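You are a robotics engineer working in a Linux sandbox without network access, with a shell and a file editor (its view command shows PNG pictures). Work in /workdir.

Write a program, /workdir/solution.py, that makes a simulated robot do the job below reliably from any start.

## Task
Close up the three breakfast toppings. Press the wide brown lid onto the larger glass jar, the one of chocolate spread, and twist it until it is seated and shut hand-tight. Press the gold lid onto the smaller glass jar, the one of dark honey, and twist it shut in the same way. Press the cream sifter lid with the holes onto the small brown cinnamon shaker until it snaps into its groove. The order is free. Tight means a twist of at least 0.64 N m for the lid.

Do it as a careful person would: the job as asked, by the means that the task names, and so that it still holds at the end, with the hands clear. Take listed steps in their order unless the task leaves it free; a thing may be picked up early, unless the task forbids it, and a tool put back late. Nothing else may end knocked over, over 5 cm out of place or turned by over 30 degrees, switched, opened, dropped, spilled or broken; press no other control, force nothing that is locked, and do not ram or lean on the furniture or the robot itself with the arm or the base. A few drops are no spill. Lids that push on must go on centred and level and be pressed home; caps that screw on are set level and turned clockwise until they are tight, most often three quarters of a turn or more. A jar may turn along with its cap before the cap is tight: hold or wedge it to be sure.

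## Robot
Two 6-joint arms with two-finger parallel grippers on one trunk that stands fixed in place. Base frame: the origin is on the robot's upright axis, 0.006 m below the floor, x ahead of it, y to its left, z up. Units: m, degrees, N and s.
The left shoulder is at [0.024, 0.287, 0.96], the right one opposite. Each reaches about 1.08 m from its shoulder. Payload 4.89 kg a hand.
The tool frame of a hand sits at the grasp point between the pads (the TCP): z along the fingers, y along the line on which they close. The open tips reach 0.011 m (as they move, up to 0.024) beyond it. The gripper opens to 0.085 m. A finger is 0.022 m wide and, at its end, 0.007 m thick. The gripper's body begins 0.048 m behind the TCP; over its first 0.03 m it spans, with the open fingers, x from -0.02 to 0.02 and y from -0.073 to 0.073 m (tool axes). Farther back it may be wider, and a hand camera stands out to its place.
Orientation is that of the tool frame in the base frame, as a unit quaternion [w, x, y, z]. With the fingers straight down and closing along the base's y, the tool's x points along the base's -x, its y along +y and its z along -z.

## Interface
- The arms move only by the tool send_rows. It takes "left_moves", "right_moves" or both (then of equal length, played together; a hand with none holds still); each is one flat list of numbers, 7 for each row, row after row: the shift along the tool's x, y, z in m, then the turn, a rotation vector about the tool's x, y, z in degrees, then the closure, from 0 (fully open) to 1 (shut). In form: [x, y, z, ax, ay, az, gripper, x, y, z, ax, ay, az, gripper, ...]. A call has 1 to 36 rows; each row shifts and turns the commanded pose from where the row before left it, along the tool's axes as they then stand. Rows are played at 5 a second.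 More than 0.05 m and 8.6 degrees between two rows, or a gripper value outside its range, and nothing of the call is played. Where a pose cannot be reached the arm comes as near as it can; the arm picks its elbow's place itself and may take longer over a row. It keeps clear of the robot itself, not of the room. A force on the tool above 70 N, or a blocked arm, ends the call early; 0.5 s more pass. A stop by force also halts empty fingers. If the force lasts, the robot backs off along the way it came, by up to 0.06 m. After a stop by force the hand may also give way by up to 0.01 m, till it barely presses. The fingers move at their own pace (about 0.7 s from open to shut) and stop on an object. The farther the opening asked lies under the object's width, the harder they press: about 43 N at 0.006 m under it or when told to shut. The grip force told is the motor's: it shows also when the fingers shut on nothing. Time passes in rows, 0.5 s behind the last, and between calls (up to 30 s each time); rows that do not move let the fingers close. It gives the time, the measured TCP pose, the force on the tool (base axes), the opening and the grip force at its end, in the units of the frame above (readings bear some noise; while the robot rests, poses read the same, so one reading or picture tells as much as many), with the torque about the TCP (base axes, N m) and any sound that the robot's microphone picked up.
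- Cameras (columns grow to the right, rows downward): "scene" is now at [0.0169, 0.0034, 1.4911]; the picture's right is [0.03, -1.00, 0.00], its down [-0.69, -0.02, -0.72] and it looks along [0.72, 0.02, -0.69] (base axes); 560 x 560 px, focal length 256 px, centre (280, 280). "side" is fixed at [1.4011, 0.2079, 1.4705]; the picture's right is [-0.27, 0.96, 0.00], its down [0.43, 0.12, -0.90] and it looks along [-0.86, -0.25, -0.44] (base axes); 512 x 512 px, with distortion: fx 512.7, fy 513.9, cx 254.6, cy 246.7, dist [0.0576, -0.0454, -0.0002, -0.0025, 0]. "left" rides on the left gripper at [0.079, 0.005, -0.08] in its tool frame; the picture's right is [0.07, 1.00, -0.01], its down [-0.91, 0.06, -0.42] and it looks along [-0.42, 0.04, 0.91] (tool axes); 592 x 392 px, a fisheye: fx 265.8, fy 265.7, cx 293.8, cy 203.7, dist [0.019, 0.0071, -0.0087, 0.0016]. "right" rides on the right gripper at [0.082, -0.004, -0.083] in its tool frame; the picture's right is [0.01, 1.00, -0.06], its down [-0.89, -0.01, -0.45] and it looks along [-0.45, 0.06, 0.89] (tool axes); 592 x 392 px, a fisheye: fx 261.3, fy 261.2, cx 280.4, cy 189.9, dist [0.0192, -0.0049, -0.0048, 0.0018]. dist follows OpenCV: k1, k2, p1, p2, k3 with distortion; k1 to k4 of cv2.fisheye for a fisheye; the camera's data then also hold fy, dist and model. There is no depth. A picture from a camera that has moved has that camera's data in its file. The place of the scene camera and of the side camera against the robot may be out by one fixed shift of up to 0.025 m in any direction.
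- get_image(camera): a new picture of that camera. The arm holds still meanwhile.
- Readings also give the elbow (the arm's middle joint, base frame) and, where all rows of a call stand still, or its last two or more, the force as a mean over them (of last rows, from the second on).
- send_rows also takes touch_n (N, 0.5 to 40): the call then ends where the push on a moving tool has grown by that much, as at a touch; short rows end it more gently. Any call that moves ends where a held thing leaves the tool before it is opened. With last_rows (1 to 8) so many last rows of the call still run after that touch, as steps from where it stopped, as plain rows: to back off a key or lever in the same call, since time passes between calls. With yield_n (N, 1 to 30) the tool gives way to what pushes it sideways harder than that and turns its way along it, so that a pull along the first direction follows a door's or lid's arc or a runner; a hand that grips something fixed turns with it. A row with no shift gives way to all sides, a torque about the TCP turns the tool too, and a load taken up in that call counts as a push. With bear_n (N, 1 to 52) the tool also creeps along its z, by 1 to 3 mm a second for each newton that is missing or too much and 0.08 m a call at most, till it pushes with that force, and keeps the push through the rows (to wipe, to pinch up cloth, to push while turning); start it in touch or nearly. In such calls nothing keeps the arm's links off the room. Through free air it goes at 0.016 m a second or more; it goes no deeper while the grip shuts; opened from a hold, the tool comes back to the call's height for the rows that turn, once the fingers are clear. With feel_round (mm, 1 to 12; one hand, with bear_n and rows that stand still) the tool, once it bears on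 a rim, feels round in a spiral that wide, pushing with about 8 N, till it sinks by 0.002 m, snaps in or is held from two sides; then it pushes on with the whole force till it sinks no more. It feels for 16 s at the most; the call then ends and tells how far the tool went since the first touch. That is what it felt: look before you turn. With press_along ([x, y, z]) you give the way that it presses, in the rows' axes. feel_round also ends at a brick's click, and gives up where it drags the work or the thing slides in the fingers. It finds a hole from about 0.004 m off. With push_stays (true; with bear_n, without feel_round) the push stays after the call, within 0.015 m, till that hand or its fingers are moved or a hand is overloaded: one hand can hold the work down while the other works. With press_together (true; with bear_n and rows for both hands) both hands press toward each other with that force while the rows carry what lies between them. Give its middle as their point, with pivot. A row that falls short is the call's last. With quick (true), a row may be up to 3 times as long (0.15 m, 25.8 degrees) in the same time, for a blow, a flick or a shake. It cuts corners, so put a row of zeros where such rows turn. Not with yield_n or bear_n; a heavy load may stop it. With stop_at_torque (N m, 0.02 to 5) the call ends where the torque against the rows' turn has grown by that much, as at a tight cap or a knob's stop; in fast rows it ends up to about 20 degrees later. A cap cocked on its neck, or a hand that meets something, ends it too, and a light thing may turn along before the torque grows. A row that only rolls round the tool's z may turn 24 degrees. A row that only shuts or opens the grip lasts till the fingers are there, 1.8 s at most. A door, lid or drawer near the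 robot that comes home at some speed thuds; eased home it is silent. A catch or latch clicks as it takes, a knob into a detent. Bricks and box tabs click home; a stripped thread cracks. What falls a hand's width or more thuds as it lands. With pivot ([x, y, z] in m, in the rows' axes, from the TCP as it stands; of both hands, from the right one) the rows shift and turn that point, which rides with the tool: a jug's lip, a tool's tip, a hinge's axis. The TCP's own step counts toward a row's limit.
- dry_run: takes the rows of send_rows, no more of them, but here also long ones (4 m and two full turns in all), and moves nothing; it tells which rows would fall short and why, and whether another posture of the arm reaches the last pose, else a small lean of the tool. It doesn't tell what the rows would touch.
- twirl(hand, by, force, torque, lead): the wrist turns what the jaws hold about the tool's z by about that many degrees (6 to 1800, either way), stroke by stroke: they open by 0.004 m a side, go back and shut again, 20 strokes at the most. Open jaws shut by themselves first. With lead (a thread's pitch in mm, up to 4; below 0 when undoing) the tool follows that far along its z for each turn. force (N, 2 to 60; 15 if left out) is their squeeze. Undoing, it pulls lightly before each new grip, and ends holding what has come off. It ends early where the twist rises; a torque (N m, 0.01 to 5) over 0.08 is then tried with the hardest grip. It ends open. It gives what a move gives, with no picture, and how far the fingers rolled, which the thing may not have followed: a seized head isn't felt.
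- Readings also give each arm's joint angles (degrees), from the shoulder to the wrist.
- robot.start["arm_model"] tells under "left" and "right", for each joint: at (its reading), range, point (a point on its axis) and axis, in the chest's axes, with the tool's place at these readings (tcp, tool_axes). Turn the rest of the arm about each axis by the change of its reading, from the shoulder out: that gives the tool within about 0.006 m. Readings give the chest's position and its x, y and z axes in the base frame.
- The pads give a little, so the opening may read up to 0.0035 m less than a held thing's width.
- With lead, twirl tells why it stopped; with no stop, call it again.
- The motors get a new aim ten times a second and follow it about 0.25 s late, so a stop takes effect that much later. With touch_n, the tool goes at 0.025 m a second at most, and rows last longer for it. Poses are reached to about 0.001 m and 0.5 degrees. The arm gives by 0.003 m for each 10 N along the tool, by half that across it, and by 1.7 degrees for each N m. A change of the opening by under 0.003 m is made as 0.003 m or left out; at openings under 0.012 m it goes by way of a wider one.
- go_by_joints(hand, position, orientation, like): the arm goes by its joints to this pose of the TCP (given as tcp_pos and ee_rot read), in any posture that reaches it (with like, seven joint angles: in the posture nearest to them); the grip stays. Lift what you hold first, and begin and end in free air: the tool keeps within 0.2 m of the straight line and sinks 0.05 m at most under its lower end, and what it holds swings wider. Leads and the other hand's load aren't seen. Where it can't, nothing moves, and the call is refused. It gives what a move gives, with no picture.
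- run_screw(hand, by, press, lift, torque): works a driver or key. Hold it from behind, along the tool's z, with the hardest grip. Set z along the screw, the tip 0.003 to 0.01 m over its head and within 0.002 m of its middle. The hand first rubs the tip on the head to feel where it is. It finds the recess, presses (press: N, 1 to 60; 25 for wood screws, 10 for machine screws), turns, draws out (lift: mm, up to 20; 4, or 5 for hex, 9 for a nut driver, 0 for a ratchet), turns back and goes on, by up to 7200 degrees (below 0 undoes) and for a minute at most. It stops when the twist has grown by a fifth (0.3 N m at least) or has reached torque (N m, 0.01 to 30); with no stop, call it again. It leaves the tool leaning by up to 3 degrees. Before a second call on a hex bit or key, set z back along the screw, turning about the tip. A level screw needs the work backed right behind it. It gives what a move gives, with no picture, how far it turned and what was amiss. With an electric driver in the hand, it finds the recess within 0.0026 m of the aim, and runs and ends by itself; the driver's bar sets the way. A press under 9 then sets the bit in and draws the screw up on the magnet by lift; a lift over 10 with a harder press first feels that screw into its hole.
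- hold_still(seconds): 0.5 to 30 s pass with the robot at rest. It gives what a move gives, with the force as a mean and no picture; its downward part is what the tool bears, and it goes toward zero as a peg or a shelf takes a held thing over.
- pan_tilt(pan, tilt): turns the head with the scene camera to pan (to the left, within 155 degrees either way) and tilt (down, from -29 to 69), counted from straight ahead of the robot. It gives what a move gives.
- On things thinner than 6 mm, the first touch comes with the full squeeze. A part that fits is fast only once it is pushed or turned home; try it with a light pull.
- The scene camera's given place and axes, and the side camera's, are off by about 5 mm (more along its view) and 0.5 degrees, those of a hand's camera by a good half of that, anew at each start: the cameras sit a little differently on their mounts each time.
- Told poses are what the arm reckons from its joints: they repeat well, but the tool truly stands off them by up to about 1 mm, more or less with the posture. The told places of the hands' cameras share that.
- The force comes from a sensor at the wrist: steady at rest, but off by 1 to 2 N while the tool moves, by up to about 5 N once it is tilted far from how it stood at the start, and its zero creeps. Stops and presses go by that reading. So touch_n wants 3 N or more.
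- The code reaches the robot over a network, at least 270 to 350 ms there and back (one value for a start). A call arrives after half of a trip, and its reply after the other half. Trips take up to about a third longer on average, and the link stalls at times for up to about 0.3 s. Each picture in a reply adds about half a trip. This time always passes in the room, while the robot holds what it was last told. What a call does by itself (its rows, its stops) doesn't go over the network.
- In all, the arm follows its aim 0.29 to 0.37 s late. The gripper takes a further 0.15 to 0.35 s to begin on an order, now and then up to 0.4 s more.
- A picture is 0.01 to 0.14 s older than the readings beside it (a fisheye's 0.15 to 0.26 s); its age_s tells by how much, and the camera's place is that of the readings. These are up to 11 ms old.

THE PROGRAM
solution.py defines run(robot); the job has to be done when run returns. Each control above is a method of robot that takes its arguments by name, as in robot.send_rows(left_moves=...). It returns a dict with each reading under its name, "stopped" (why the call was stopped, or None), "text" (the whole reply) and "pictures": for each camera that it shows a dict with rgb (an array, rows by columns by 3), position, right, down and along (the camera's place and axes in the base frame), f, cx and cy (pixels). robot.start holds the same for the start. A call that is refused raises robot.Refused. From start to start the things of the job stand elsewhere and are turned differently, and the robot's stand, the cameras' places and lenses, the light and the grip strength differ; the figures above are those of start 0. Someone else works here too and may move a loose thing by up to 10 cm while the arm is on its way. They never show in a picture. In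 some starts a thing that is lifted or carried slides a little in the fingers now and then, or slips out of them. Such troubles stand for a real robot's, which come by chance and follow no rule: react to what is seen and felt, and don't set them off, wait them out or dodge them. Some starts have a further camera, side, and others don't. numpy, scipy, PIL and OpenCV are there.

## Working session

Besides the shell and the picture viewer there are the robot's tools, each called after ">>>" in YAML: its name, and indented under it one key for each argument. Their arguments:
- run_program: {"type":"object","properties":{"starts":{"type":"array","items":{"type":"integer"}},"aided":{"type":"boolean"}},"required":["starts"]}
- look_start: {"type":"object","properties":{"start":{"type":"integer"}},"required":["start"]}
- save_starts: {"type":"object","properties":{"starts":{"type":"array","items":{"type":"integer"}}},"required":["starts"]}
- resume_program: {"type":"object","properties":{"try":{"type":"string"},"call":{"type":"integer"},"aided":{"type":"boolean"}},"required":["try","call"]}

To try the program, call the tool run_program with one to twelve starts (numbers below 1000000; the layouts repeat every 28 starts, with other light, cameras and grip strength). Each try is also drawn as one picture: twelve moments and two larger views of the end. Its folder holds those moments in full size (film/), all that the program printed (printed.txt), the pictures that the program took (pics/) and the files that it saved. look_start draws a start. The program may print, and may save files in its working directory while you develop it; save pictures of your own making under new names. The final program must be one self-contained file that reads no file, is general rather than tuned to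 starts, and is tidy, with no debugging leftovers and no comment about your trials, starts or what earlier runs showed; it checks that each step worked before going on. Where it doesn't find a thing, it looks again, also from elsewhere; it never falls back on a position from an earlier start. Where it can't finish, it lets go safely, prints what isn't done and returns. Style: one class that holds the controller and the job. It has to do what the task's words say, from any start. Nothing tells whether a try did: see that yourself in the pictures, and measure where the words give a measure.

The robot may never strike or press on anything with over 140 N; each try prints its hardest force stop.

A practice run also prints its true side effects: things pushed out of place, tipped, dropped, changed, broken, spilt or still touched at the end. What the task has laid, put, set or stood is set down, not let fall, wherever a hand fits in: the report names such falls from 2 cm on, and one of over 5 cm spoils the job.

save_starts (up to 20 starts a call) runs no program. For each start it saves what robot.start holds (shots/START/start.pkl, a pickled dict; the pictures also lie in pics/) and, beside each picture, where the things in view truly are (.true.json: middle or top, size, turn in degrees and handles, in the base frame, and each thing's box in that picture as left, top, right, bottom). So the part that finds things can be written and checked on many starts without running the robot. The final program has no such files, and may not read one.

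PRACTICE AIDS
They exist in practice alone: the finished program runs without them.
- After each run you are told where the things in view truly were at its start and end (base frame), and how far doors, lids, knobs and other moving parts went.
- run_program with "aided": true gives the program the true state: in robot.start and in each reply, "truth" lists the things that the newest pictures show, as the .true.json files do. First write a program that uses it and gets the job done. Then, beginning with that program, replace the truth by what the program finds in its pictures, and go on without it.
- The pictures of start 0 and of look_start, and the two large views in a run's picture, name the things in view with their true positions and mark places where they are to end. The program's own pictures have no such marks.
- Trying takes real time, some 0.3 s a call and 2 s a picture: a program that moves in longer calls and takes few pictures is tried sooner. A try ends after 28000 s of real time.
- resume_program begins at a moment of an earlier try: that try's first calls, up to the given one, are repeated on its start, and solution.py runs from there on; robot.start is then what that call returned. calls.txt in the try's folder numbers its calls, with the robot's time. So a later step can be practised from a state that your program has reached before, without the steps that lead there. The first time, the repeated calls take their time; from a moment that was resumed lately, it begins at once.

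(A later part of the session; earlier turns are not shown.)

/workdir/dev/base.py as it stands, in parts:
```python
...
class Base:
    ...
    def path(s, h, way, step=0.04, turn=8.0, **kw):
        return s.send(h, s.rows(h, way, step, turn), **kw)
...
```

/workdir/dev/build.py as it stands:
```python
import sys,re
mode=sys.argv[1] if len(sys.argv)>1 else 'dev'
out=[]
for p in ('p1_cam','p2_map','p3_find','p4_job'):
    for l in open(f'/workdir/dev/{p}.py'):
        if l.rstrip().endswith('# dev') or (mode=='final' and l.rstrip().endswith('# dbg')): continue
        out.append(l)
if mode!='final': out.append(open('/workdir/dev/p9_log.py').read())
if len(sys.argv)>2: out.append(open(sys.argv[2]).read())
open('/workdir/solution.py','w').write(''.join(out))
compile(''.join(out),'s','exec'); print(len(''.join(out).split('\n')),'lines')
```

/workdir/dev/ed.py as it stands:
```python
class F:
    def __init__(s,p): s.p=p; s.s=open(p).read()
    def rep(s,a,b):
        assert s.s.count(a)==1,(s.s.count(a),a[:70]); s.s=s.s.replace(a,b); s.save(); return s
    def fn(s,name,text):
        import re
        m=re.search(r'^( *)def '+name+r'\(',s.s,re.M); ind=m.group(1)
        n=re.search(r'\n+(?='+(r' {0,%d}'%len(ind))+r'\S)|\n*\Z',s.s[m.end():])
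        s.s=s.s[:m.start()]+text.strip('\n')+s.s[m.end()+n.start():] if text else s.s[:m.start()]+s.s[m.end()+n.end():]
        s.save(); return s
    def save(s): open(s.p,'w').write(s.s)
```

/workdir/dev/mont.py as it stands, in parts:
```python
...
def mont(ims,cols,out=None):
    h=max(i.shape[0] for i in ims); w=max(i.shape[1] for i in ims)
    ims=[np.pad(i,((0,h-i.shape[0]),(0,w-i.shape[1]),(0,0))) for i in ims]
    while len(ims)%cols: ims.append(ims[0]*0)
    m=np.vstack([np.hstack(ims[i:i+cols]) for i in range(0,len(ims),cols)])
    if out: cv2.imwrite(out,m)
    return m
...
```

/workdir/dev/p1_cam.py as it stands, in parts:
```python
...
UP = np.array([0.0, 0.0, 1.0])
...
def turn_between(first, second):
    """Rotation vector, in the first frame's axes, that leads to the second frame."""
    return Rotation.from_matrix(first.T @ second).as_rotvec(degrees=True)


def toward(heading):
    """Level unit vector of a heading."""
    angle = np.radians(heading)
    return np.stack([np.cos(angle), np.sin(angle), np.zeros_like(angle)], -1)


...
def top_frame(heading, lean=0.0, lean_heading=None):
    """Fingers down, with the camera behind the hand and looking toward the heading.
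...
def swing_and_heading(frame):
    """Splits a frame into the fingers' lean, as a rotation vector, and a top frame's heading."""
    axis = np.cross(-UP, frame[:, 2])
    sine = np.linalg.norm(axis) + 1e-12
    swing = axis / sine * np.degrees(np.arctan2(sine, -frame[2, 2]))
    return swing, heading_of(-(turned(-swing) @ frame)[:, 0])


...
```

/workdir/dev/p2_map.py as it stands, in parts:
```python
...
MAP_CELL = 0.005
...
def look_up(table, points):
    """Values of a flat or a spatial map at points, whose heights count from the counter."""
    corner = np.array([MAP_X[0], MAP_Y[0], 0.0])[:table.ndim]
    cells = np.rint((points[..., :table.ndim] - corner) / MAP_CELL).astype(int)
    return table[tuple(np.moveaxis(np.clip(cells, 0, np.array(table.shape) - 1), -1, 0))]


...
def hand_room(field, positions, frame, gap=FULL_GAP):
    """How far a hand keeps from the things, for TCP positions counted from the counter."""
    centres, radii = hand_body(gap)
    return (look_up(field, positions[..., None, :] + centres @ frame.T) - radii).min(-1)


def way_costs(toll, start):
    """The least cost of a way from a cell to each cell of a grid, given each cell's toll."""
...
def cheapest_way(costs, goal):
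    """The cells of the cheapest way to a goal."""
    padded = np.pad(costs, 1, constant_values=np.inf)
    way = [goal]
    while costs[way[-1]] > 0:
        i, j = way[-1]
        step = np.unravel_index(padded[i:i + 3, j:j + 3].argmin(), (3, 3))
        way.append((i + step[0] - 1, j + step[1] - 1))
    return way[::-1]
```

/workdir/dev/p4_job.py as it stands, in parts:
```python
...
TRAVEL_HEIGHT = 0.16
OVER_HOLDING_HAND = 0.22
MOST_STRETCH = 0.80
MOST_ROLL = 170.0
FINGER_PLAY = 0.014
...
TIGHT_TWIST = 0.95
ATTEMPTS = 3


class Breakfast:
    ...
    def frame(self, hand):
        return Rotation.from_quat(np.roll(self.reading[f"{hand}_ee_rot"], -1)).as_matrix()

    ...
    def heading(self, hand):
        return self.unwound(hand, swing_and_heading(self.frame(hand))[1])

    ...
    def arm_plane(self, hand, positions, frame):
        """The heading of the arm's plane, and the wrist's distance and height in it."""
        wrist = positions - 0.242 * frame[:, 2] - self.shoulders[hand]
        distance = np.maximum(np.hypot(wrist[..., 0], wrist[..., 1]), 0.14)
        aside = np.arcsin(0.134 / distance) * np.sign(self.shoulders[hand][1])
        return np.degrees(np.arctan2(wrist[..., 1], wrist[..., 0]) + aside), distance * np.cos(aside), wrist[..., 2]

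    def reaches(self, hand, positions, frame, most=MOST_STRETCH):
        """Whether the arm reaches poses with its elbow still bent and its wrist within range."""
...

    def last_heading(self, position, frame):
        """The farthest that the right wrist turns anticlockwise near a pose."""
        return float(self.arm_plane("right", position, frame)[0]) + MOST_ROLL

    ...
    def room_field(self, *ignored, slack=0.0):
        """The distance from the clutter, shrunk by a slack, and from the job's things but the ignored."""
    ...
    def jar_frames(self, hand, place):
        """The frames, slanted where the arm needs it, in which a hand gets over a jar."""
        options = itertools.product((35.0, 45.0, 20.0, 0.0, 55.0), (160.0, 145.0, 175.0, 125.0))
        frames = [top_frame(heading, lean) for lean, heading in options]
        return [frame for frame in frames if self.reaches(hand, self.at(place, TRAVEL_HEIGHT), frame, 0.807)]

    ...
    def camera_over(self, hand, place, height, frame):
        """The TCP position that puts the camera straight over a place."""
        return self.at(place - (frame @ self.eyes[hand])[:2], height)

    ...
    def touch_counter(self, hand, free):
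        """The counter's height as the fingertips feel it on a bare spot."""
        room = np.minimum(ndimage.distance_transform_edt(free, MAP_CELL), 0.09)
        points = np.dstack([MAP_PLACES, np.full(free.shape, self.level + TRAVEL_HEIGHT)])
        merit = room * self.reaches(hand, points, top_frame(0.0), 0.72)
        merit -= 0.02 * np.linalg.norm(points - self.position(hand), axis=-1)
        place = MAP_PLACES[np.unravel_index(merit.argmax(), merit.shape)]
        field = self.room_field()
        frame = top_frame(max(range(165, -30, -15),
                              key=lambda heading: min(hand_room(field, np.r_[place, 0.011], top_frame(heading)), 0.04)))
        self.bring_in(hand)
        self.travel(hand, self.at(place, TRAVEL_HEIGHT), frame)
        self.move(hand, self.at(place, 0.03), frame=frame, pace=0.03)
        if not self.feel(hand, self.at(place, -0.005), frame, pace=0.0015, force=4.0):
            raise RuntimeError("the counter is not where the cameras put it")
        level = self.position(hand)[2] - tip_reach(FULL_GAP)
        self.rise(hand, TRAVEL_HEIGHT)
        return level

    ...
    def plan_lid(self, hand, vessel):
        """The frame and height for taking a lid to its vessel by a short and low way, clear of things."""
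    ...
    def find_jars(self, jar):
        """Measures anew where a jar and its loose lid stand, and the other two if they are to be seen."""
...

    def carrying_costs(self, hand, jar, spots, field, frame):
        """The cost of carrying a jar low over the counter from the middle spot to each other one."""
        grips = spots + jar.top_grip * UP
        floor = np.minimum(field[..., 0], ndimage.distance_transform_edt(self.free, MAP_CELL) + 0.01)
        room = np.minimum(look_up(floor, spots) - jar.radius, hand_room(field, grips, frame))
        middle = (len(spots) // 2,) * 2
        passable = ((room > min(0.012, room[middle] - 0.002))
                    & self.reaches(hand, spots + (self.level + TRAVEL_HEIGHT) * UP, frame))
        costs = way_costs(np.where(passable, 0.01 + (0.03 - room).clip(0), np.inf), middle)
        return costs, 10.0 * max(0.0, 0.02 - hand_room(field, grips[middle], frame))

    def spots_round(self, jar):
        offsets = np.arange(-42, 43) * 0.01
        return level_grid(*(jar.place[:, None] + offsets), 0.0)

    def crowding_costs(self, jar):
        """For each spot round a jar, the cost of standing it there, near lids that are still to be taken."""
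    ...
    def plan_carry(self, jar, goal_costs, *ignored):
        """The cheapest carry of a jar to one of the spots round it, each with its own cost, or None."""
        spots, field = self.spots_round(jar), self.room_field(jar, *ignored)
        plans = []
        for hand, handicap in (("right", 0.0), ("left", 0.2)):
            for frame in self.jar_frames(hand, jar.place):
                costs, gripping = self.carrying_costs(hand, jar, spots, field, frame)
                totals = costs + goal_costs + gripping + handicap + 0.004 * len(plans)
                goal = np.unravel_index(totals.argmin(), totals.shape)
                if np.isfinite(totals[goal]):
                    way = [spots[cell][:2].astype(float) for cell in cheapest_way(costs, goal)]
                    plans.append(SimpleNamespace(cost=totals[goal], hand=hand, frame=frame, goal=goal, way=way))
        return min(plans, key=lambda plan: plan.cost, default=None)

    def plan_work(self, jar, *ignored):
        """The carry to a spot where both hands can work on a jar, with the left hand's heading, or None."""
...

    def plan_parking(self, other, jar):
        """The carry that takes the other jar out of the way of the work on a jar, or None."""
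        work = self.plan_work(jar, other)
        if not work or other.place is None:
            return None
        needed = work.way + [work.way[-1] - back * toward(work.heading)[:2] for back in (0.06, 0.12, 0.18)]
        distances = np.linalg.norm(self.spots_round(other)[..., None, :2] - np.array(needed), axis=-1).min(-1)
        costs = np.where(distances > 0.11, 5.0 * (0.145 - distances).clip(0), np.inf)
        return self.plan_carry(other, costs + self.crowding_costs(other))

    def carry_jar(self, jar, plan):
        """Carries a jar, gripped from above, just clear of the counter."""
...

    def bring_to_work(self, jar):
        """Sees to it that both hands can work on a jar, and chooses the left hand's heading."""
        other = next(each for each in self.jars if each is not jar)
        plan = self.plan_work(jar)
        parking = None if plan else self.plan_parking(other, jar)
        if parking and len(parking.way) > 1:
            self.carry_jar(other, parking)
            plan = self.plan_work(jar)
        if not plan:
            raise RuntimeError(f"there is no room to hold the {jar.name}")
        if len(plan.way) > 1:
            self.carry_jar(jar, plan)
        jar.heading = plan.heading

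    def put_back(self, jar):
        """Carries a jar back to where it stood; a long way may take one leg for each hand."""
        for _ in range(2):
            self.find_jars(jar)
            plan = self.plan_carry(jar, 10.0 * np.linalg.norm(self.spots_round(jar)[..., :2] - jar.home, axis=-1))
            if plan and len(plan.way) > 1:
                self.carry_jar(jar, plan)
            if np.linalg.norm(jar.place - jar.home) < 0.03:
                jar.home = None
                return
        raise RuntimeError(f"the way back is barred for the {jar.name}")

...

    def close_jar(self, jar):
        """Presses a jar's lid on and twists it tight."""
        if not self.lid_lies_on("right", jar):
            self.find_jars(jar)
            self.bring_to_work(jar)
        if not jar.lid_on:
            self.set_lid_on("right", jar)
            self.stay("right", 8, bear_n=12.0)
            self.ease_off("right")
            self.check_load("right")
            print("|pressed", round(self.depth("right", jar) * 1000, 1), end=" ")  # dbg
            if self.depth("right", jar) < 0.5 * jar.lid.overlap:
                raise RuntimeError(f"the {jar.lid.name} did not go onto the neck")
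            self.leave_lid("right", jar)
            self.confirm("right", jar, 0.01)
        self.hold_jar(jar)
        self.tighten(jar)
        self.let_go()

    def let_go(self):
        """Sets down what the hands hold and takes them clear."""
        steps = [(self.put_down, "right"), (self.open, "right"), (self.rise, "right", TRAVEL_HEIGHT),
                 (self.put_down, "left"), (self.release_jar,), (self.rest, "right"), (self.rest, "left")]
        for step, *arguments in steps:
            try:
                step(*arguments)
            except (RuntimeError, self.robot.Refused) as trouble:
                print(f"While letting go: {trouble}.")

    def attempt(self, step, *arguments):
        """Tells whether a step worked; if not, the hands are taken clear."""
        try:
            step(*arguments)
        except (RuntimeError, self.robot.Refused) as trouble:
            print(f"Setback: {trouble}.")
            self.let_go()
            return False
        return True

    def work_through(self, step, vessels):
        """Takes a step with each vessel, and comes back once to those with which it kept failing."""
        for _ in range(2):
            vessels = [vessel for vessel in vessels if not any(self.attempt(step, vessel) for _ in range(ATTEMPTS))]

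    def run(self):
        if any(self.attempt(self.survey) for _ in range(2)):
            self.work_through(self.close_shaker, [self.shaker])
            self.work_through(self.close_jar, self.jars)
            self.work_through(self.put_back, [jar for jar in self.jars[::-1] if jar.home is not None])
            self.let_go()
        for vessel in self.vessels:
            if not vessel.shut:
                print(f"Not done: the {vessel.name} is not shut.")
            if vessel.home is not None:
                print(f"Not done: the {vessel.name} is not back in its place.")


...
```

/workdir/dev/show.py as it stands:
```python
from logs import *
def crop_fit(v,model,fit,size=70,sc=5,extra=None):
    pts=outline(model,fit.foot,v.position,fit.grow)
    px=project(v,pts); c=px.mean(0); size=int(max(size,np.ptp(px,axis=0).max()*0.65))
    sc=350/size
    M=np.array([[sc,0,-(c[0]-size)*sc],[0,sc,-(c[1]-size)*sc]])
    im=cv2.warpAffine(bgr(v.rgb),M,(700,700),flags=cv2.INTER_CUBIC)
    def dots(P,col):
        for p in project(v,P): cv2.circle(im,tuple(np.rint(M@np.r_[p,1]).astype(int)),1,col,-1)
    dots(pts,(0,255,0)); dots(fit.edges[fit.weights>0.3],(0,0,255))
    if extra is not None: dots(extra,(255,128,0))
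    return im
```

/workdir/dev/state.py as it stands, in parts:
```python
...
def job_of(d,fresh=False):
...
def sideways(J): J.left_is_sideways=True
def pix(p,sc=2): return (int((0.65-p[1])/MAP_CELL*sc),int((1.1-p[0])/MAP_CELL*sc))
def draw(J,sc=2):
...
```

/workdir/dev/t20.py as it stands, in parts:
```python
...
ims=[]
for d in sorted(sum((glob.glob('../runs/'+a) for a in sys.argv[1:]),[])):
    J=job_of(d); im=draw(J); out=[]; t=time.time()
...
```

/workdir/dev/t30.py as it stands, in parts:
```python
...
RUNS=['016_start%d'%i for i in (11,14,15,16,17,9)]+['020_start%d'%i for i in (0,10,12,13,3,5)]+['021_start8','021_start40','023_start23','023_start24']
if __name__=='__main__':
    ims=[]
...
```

View /tmp/a.png

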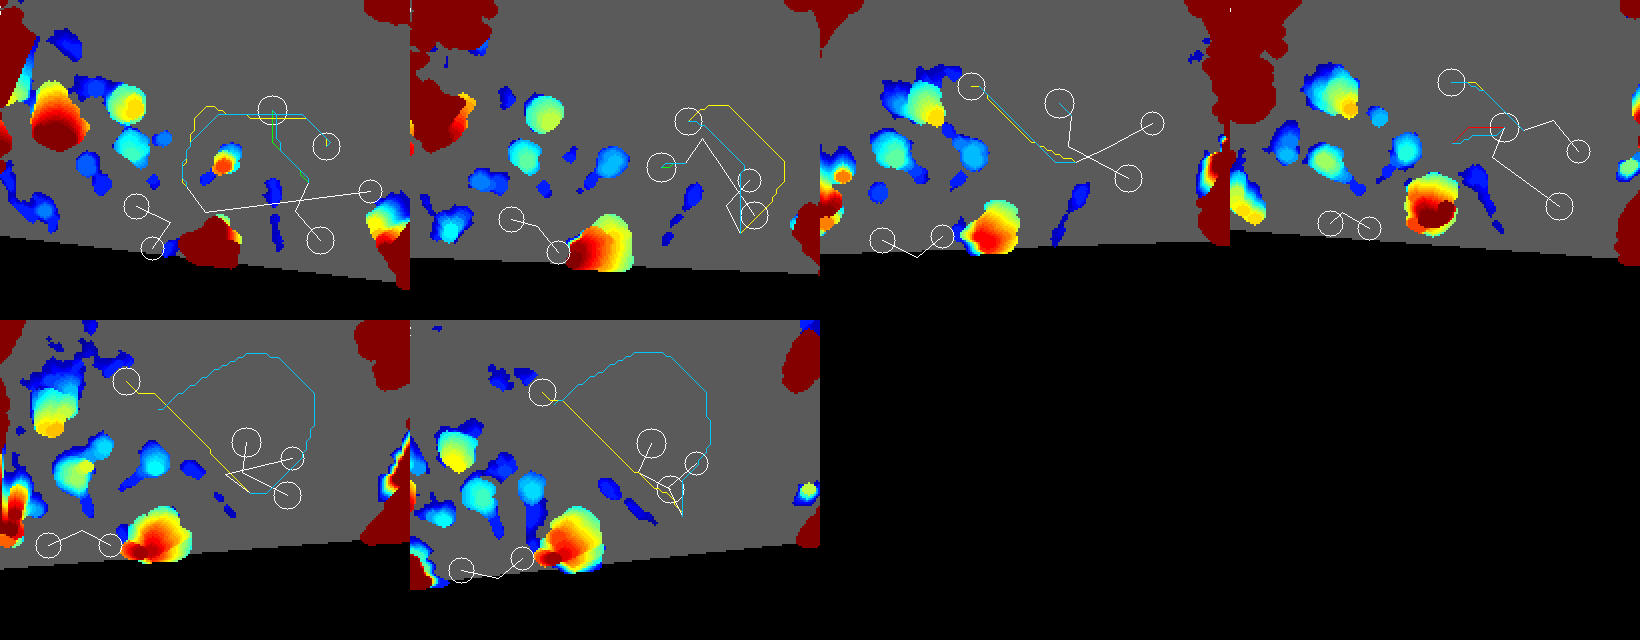

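```bash
cd /workdir/dev && cp p4_job.py p4_job.bak24 && cat > e1.py <<'EOF'
from ed import F
f=F('p4_job.py')
f.rep('''    def last_heading(self, position, frame):''','''    def arm_room(self, hand, field, positions, frame):
        """How far a slanted hand and the housings of its wrist keep from the things."""
        across = toward(self.arm_plane(hand, positions, frame)[0] + 90.0)
        link = np.cross(across, frame[:, 2])
        link /= np.linalg.norm(link, axis=-1, keepdims=True)
        wrist, outward = positions - WRIST_LENGTH * frame[:, 2], across * np.sign(self.shoulders[hand][1])
        rooms = [look_up(field, wrist + back * link + aside * outward) - 0.05
                 for back, aside in ((0.05, 0.0), (0.125, 0.0), (0.1, 0.07), (0.1, 0.15))]
        return np.min(rooms + [hand_room(field, positions, frame)], axis=0)

    def last_heading(self, position, frame):''')
f.rep("positions - 0.242 * frame","positions - WRIST_LENGTH * frame")
f.rep("MOST_STRETCH = 0.80\n","WRIST_LENGTH = 0.242\nMOST_STRETCH = 0.80\n")
f.fn('carrying_costs','''
    def carrying_costs(self, hand, jar, spots, field, frame):
        """The cost of gripping a jar at the middle spot and carrying it low to each other one."""
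        middle = (len(spots) // 2,) * 2
        floor = np.minimum(field[..., 0], ndimage.distance_transform_edt(self.free, MAP_CELL) + 0.02)
        for_arm = self.arm_room(hand, field, spots + jar.top_grip * UP, frame)
        room = np.minimum(look_up(floor, spots) - jar.radius, for_arm)
        passable = ((np.minimum(room, for_arm[middle]) > 0.008)
                    & self.reaches(hand, spots + (self.level + TRAVEL_HEIGHT) * UP, frame))
        toll = 0.01 + (0.04 - room).clip(0) + 4.0 * (0.02 - room).clip(0)
        failed = sum(np.linalg.norm(turn_between(frame, tried)) < 20.0 for tried in jar.tried)
        gripping = 10.0 * max(0.0, 0.03 - for_arm[middle]) + 0.5 * failed
        return way_costs(np.where(passable, toll, np.inf), middle) + gripping
''')
f.rep('''                costs, gripping = self.carrying_costs(hand, jar, spots, field, frame)
                totals = costs + goal_costs + gripping + handicap + 0.004 * len(plans)''','''                costs = self.carrying_costs(hand, jar, spots, field, frame)
                totals = costs + goal_costs + handicap + 0.004 * len(plans)''')
f.rep("self.spots_round(jar), self.room_field(jar, *ignored)\n","self.spots_round(jar), self.room_field(jar, *ignored, slack=0.01)\n")
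f.rep('''force=4.0):
            raise RuntimeError(f"the fingers met the top of the {jar.name}")''','''force=4.0):
            jar.tried.append(frame)
            raise RuntimeError(f"the hand met something at the {jar.name}")''')
F('p2_map.py').rep("while costs[way[-1]] > 0:","while costs[way[-1]] > costs.min():")
EOF
python e1.py
cat > t21.py <<'EOF'
from state import *
import time
def sim(d,mode):
    J=job_of(d); im=draw(J); out=[]; t=time.time()
    def lidplan(h,v):
        try: fr,ht=J.plan_lid(h,v)
        except RuntimeError: out.append('NOLID'); return
        out.append('h%.0f%s'%(swing_and_heading(fr)[1],'^'*(ht==.16))); cv2.polylines(im,[np.array([pix(p) for p in (v.lid.place,J.camera_over(h,v.place,0,fr),v.place)])],False,(255,255,255),1); v.lid.place=None
    def do(j,p,col):
        if p is None: out.append('NONE'); return
        if len(p.way)==1: out.append('-'); return
        W=np.c_[np.array(p.way),np.zeros(len(p.way))]; fl=J.room_field(j)
        sw,hd=swing_and_heading(p.frame)
        out.append('%s%.0f/%.0f:%.2f(n%d,a%.0f,j%.0f)'%(p.hand[0],np.linalg.norm(sw),hd,p.cost,len(W),1000*J.arm_room(p.hand,fl,W+j.top_grip*UP,p.frame).min(),1000*(look_up(fl,W)[2:-2].min(initial=.1+j.radius)-j.radius)))
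        cv2.polylines(im,[np.array([pix(k) for k in p.way])],False,col,1); j.home=j.place if j.home is None else j.home; j.place=p.way[-1]
    def back(jars):
        for jar in jars:
            if jar.home is not None:
                m=np.linalg.norm(J.spots_round(jar)[...,:2]-jar.home,axis=-1); out.append('back'); do(jar,J.plan_carry(jar,30*m),(255,200,0))
                miss=np.linalg.norm(jar.place-jar.home); jar.home=None
                if miss>0.005: out.append('MISS%.0f'%(1000*miss))
    lidplan('left',J.shaker); sideways(J)
    jars=list(J.jars)
    if 's' in mode: jars.sort(key=lambda j: np.linalg.norm(j.place-(0.65,-0.15)))
    for jar,other,col in zip(jars,jars[::-1],((0,255,0),(0,255,255))):
        out.append('|'+jar.name[:1])
        p=J.plan_work(jar)
        if not p: out.append('park'); do(other,J.plan_parking(other,jar),(0,0,255)); p=J.plan_work(jar)
        do(jar,p,col)
        if p: lidplan('right',jar)
        if 'i' in mode: back([jar,other])
    back(jars[::-1])
    print(d[8:].replace('_start','/'),*out,'%.0fs'%(time.time()-t),flush=True); cv2.putText(im,d[-7:],(65,15),0,.5,(255,255,255)); return im
if __name__=='__main__':
    from multiprocessing import Pool
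    cv2.setNumThreads(1)
    ds=sorted(sum((glob.glob('../runs/'+a) for a in sys.argv[2:]),[]))
    with Pool(2) as P: ims=P.starmap(sim,[(d,sys.argv[1]) for d in ds],1)
    mont([i[:,60:470] for i in ims],4,'/tmp/a.png')
EOF
cat > /tmp/chk.py <<'EOF'
import sys; sys.path.insert(0,'/workdir/dev')
from state import *
J=job_of('../runs/024_start18'); J.jars[0].place=np.array([0.644,-0.268]); J.jars[0].lid.place=None
fl=J.room_field(J.jars[1])
for h in (0.13,0.12,0.109,0.1,0.069): print(h, J.arm_room('right',fl,np.array([0.732,-0.316,h]),top_frame(160,55)), hand_room(fl,np.array([0.732,-0.316,h]),top_frame(160,55)))
EOF
python /tmp/chk.py; OMP_NUM_THREADS=1 python t21.py is '024_*'
```

```text
0.13 0.012849025449882673 0.03047961421537365
0.12 0.007879184513951129 0.023000149623817825
0.109 0.004083269131959832 0.01640884849928697
0.1 -0.0007557109910194815 0.008637723649537372
0.069 -0.022 -0.022
024/18 h-30^ |c r35/145:0.43(n19,a35,j11) h160 back r35/145:0.36(n19,a35,j11) |h r35/145:0.05(n4,a46,j100) h-150 back r35/145:0.04(n4,a48,j100) 17s
024/19 h40 |c r35/160:0.15(n7,a46,j25) h-30^ back r35/160:0.08(n7,a46,j26) |h r20/125:0.74(n29,a27,j-1) h10 back r20/145:0.37(n29,a31,j27) 19s
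024/41 h130 |c r35/160:0.05(n4,a114,j100) h170 back r35/160:0.04(n4,a114,j100) |h l20/125:0.68(n26,a30,j29) h-70 back l20/125:0.75(n26,a30,j29) 18s
024/51 h60 |c - h170 |h l35/125:1.29(n34,a8,j-1) h50^ back l35/125:1.44(n33,a11,j4) 12s
024/49 h60 |c - h160 |h park r35/160:0.15(n14,a29,j44) r20/175:0.27(n20,a39,j82) h-70 back r35/160:0.26(n21,a35,j91) back r35/160:0.15(n14,a32,j26) 30s
024/52 h130 |c - h160 |h l20/125:1.16(n37,a21,j11) h30 back l20/125:1.34(n37,a28,j4) 12s
```

```bash
cd /workdir/dev && OMP_NUM_THREADS=1 python t21.py is '020_*' '021_*' '022_*' '023_*' '018_*14' '018_*15' '018_*9' '017_*t2'
```

```text
018/14 h50 |c - h-70 |h r20/160:1.16(n63,a5,j9) h-30 back r35/145:0.81(n56,a15,j72) 12s
017/2 h20 |c - h110 |h r20/160:0.61(n39,a15,j37) h100 back r20/160:0.48(n31,a15,j50) 13s
018/15 h50 |c - h160 |h r35/175:0.66(n38,a21,j11) h20 back r35/175:0.59(n37,a23,j18) 12s
018/9 h60 |c - h170 |h r45/145:0.86(n33,a16,j15) h-50 back r45/145:0.75(n32,a16,j10) 12s
020/10 h60 |c - h170 |h r45/160:0.49(n31,a18,j26) h70^ back r35/175:0.49(n32,a26,j25) 12s
020/0 h120 |h r35/160:0.21(n20,a48,j30) h-70 back r35/160:0.19(n20,a48,j40) |c r35/160:0.17(n13,a53,j89) h170 back r35/160:0.15(n13,a41,j71) 17s
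020/12 h80 |c r35/160:0.06(n5,a86,j100) h170 back r35/160:0.05(n5,a86,j96) |h r45/175:0.49(n20,a10,j37) h-70^ back r45/175:0.32(n20,a10,j37) 16s
020/13 h130 |c r35/160:0.05(n4,a112,j100) h170 back r35/160:0.04(n4,a112,j100) |h l20/125:0.69(n27,a31,j29) h-70 back l20/125:0.70(n27,a31,j34) 16s
020/3 h50 |h - h-10 |c - h10 8s
020/5 h60 |c - h170 |h r20/125:0.56(n37,a27,j14) h-30 back r20/160:0.37(n32,a30,j72) 12s
021/12 h80 |c r35/160:0.06(n5,a93,j100) h170 back r35/160:0.05(n5,a93,j100) |h r45/175:0.40(n22,a13,j37) h-70 back r45/175:0.34(n22,a13,j34) 17s
021/13 h130 |c r35/160:0.05(n4,a102,j100) h170 back r35/160:0.04(n4,a102,j100) |h l20/125:0.70(n27,a34,j26) h-70 back l20/125:0.73(n27,a34,j32) 17s
021/40 h80 |c r35/160:0.06(n5,a85,j96) h170 back r35/160:0.05(n5,a85,j91) |h l20/125:0.52(n22,a33,j38) h-70 back l20/125:0.56(n22,a33,j30) 16s
021/8 h120 |c r35/125:0.31(n16,a35,j41) h160 back r35/125:0.20(n16,a37,j34) |h r35/160:0.28(n22,a38,j36) h20 back r35/160:0.26(n22,a37,j27) 19s
022/20 h70 |c - h170 |h r35/160:0.87(n45,a10,j34) h50 back r35/160:0.90(n45,a10,j61) 13s
022/21 h60 |c - h-70 |h park r35/160:0.14(n13,a44,j33) r35/160:0.33(n22,a31,j89) h-70 back r35/160:0.27(n22,a31,j90) back r35/160:0.14(n13,a44,j29) 30s
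022/22 h40 |c r35/160:0.11(n8,a46,j56) h120 back r35/160:0.08(n8,a46,j76) |h park r35/160:0.20(n21,a46,j69) r35/145:0.33(n25,a28,j46) h140 back r35/145:0.26(n25,a33,j60) back r35/160:0.20(n21,a46,j69) 35s
022/25 h110 |c r35/160:0.12(n9,a52,j58) h-60 back r35/160:0.08(n9,a52,j58) |h r20/145:0.90(n36,a13,j14) h-70 back r20/160:0.49(n37,a24,j51) 20s
022/26 h70 |c - h170 |h r0/160:0.92(n31,a19,j9) h120 back r0/160:0.39(n29,a19,j36) 14s
023/23 h70 |c - h170 |h l35/125:1.23(n32,a11,j4) h60^ back l35/125:1.28(n33,a11,j4) 12s
022/27 h70 |c r35/160:0.15(n12,a31,j38) h130 back r35/160:0.13(n12,a31,j58) |h r35/160:0.72(n46,a17,j20) h-20 back r35/160:0.63(n46,a19,j59) 18s
023/24 h120 |c - h160 |h l20/125:1.24(n40,a20,j7) h40 back l35/125:1.42(n41,a9,j0) 12smultiprocessing.pool.RemoteTraceback: 
"""
Traceback (most recent call last):
  File "/workdir/dev/t21.py", line 4, in sim
    J=job_of(d); im=draw(J); out=[]; t=time.time()
  File "/workdir/dev/state.py", line 5, in job_of
    S=[e for e in G if 'survey' in e['where']][3:]; after=[e for e in G if 'survey' not in e['where']][0]
                                                          ~~~~~~~~~~~~~~~~~~~~~~~~~~~~~~~~~~~~~~~~~~~~^^^
IndexError: list index out of range
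"""

The above exception was the direct cause of the following exception:

Traceback (most recent call last):
  File "/workdir/dev/t21.py", line 38, in <module>
    with Pool(2) as P: ims=P.starmap(sim,[(d,sys.argv[1]) for d in ds],1)
                           ~~~~~~~~~^^^^^^^^^^^^^^^^^^^^^^^^^^^^^^^^^^^^^
IndexError: list index out of range
```

View /tmp/a.png

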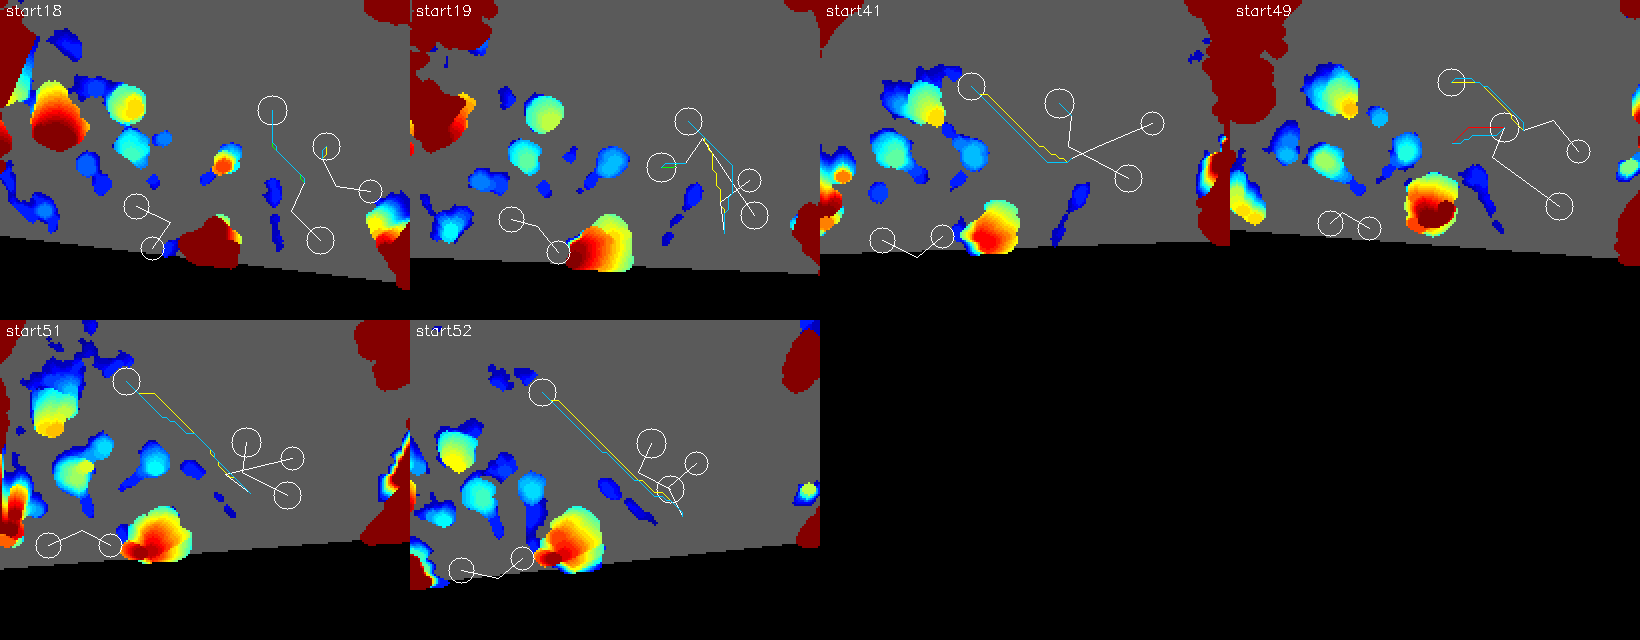

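```bash
cd /workdir/dev && cat > e2.py <<'EOF'
from ed import F
f=F('p4_job.py')
f.rep("(35.0, 45.0, 20.0, 0.0, 55.0)","(35.0, 45.0, 20.0, 0.0)")
f.fn('plan_parking','''
    def plan_parking(self, other, jar):
        """The carry that takes the other jar out of a jar's way, with the cost of both carries, or None."""
        work = self.plan_work(jar, other)
        if not work or other.place is None:
            return None
        needed = work.way + [work.way[-1] - back * toward(work.heading)[:2] for back in (0.06, 0.12, 0.18)]
        distances = np.linalg.norm(self.spots_round(other)[..., None, :2] - np.array(needed), axis=-1).min(-1)
        costs = np.where(distances > 0.11, 5.0 * (0.145 - distances).clip(0), np.inf)
        return self.plan_carry(other, costs + self.crowding_costs(other) + work.cost + PARKING_COST)
''')
f.fn('bring_to_work','''
    def bring_to_work(self, jar, other):
        """Sees to it that both hands can work on a jar, and chooses the left hand's heading."""
        plan = self.plan_work(jar)
        cost = plan.cost if plan else np.inf
        parking = self.plan_parking(other, jar) if cost > PARKING_COST else None
        if parking and parking.cost < cost and len(parking.way) > 1:
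            self.carry_jar(other, parking)
            plan = self.plan_work(jar)
        if not plan:
            raise RuntimeError(f"there is no room to hold the {jar.name}")
        if len(plan.way) > 1:
            self.carry_jar(jar, plan)
        jar.heading = plan.heading
''')
f.fn('put_back','''
    def put_back(self, jar):
        """Carries a jar back to where it stood."""
        self.find_jars(jar)
        plan = self.plan_carry(jar, 30.0 * np.linalg.norm(self.spots_round(jar)[..., :2] - jar.home, axis=-1))
        if plan and len(plan.way) > 1:
            self.carry_jar(jar, plan)
        if np.linalg.norm(jar.place - jar.home) > 0.03:
            raise RuntimeError(f"the way back is barred for the {jar.name}")
        jar.home = None
''')
f.rep("def close_jar(self, jar):","def close_jar(self, jar, other):")
f.rep("self.bring_to_work(jar)\n","self.bring_to_work(jar, other)\n")
f.fn('work_through','')
f.fn('attempt','''
    def attempt(self, step, *arguments):
        """Tries a step a few times and tells whether it worked; after a failure the hands go clear."""
        for _ in range(ATTEMPTS):
            try:
                step(*arguments)
                return True
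            except (RuntimeError, ValueError, self.robot.Refused) as trouble:
                print(f"Setback: {trouble}.")
                self.let_go()
        return False
''')
f.rep('''    def run(self):
        if any(self.attempt(self.survey) for _ in range(2)):
            self.work_through(self.close_shaker, [self.shaker])
            self.work_through(self.close_jar, self.jars)
            self.work_through(self.put_back, [jar for jar in self.jars[::-1] if jar.home is not None])
            self.let_go()
''','''    def do_what_is_left(self):
        """Closes each vessel that is still open, and puts back the jars that were moved for it."""
        if not self.shaker.shut:
            self.attempt(self.close_shaker, self.shaker)
        for jar, other in (self.jars, self.jars[::-1]):
            if not jar.shut:
                self.attempt(self.close_jar, jar, other)
            for each in (jar, other):
                if each.home is not None:
                    self.attempt(self.put_back, each)

    def run(self):
        if self.attempt(self.survey):
            self.jars.sort(key=lambda jar: np.linalg.norm(jar.place - WORK_AREA))
            for _ in range(2):
                self.do_what_is_left()
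            self.let_go()
''')
f.rep("ATTEMPTS = 3\n","WORK_AREA = (0.65, -0.15)\nPARKING_COST = 0.3\nATTEMPTS = 3\n")
f.rep('''    def let_go(self):''','''    # ------------------------------------------------------------ the whole job

    def let_go(self):''')
t=F('t21.py')
t.rep("if not p: out.append('park'); do(other,J.plan_parking(other,jar),(0,0,255)); p=J.plan_work(jar)","""c=p.cost if p else np.inf; pk=J.plan_parking(other,jar) if c>PARKING_COST else None
        if pk and pk.cost<c and len(pk.way)>1: out.append('park(%.2f)'%c); do(other,pk,(0,0,255)); p=J.plan_work(jar)""")
EOF
python e2.py; OMP_NUM_THREADS=1 python t21.py is '020_*t5' '021_*12' '022_*2[01567]' '023_*' '018_*14' '018_*15' '018_*9' '024_*19'
```

```text
018/15 h50 |c - h160 |h r35/175:0.66(n38,a21,j11) h20 back r35/175:0.59(n37,a23,j18) 18s
018/14 h50 |c - h-70 |h park(1.16) r35/160:0.65(n11,a47,j28) r35/160:0.22(n19,a52,j90) h-80 back r35/160:0.19(n19,a39,j73) back r35/160:0.13(n11,a47,j32) 26s
018/9 h60 |c - h170 |h park(0.86) r35/160:0.65(n13,a38,j60) r35/160:0.18(n11,a47,j23) h-70 back r35/160:0.24(n11,a47,j28) back r35/160:0.17(n13,a38,j60) 23s
020/5 h60 |c - h170 |h park(0.56) r35/160:0.55(n11,a78,j64) r35/160:0.12(n9,a44,j72) h160 back r35/160:0.09(n9,a36,j75) back r35/160:0.14(n11,a78,j64) 25s
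021/12 h80 |c r35/160:0.06(n5,a93,j100) h170 back r35/160:0.05(n5,a93,j100) |h r45/175:0.40(n22,a13,j37) h-70 back r45/175:0.34(n22,a13,j34) 22s
022/20 h70 |c - h170 |h park(0.87) r35/125:0.70(n11,a30,j43) r35/160:0.26(n20,a48,j27) h-0 back r35/160:0.24(n20,a45,j28) back r35/175:0.13(n11,a34,j81) 28s
022/21 h60 |c - h-70 |h park(inf) r35/160:0.74(n13,a44,j33) r35/160:0.33(n22,a31,j89) h-70 back r35/160:0.27(n22,a31,j90) back r35/160:0.14(n13,a44,j29) 26s
022/25 h110 |c r35/160:0.12(n9,a52,j58) h-60 back r35/160:0.08(n9,a52,j58) |h park(0.90) r35/160:0.69(n8,a35,j37) r20/160:0.34(n23,a36,j51) h-30 back r20/160:0.31(n23,a37,j51) back r35/160:0.08(n8,a35,j36) 34s
022/26 h70 |c - h170 |h park(0.92) r35/175:0.65(n17,a30,j38) r35/160:0.16(n13,a41,j73) h-10 back r35/160:0.14(n13,a41,j75) back r35/175:0.20(n17,a30,j59) 32s
022/27 h70 |c r35/160:0.15(n12,a31,j38) h130 back r35/160:0.13(n12,a31,j58) |h r35/160:0.72(n46,a17,j20) h-20 back r35/160:0.63(n46,a19,j59) 23s
023/23 h70 |c - h170 |h park(1.23) r35/160:1.11(n12,a63,j41) l35/125:0.66(n31,a29,j32) h-70^ back l35/125:0.65(n31,a29,j28) back r35/160:0.16(n12,a83,j100) 23s
023/24 h120 |c - h160 |h park(1.24) r35/160:1.05(n9,a66,j44) l35/125:0.63(n26,a30,j29) h-60^ back l35/125:0.70(n26,a28,j29) back r35/160:0.11(n9,a114,j100) 25s
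024/19 h40 |c r35/160:0.15(n7,a46,j25) h-30^ back r35/160:0.08(n7,a46,j26) |h park(0.74) r35/145:0.50(n13,a45,j26) - h-70 back r35/145:0.20(n13,a45,j21) 26s
```

View /tmp/a.png

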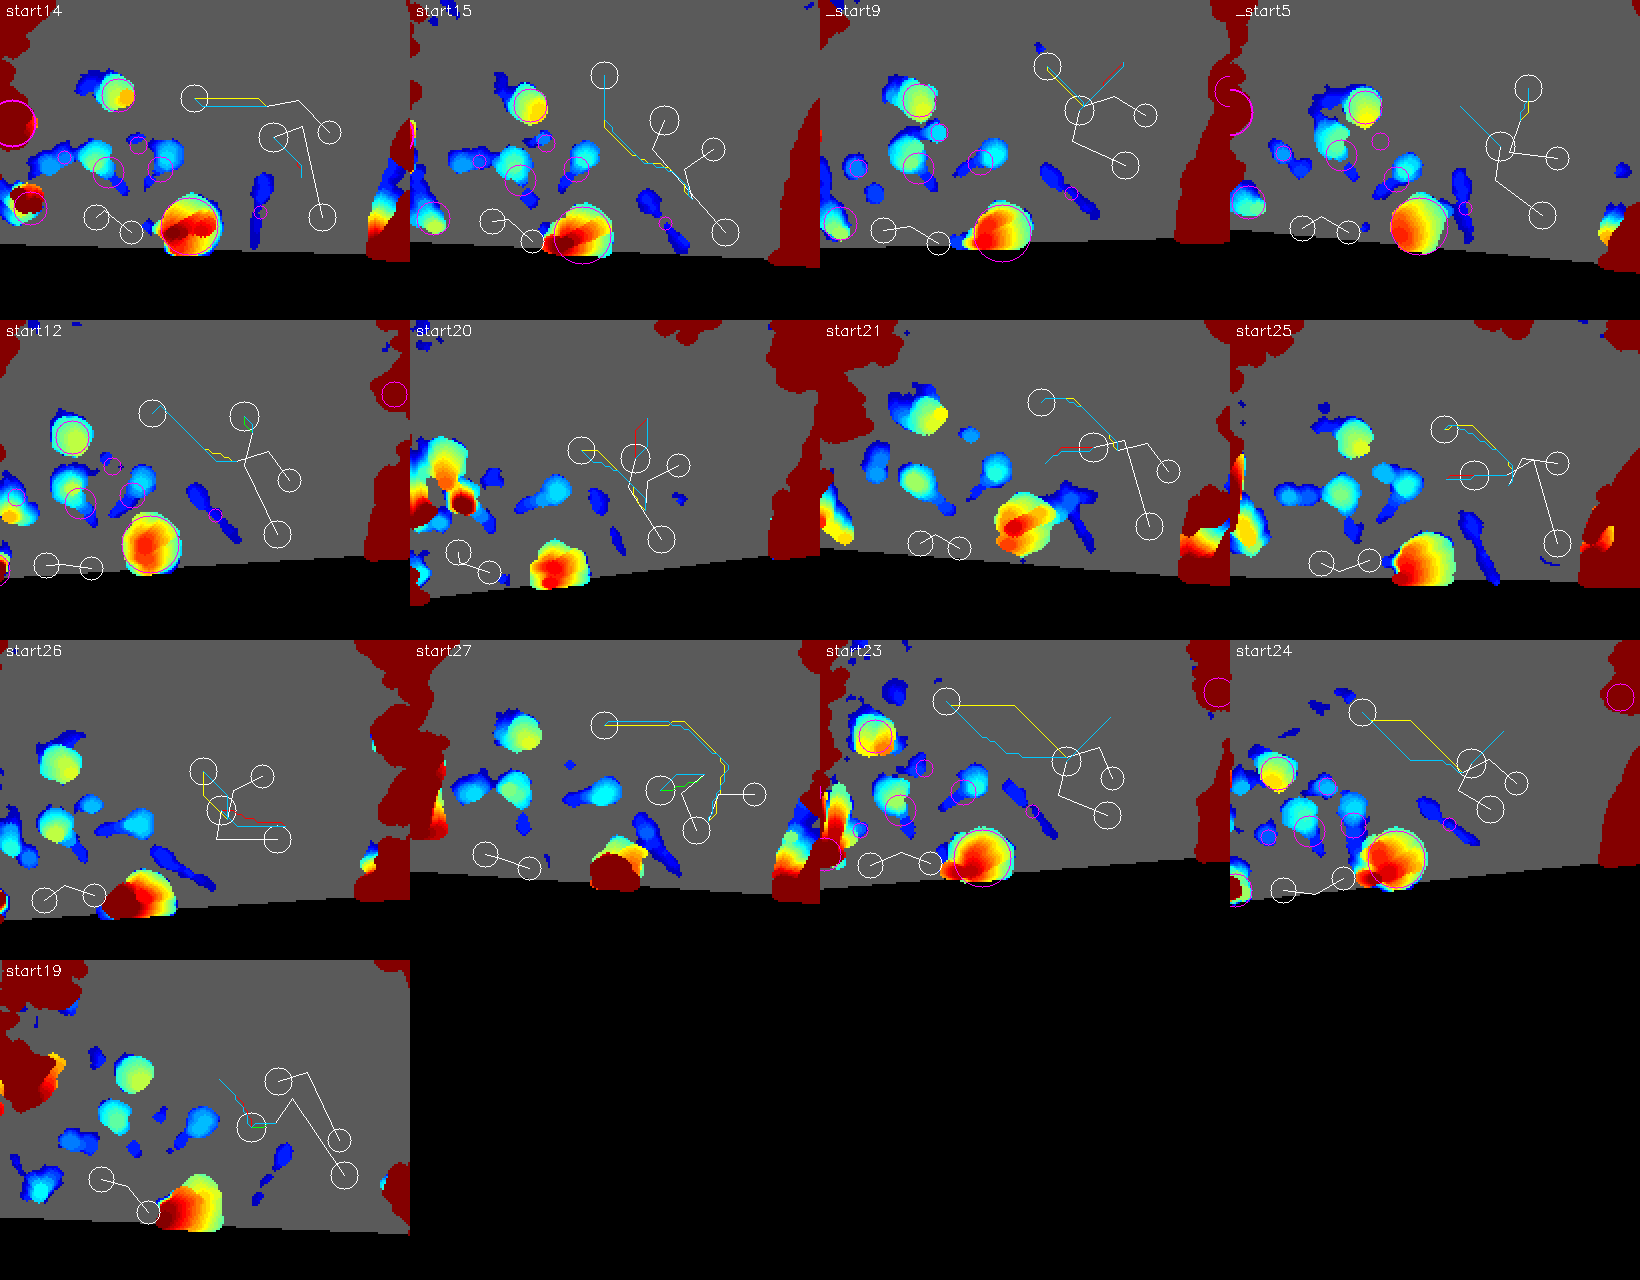

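```bash
cd /workdir/dev && sed -i 's/^PARKING_COST = 0.3/PARKING_COST = 0.35/' p4_job.py && python build.py
```

```text
1438 lines
```

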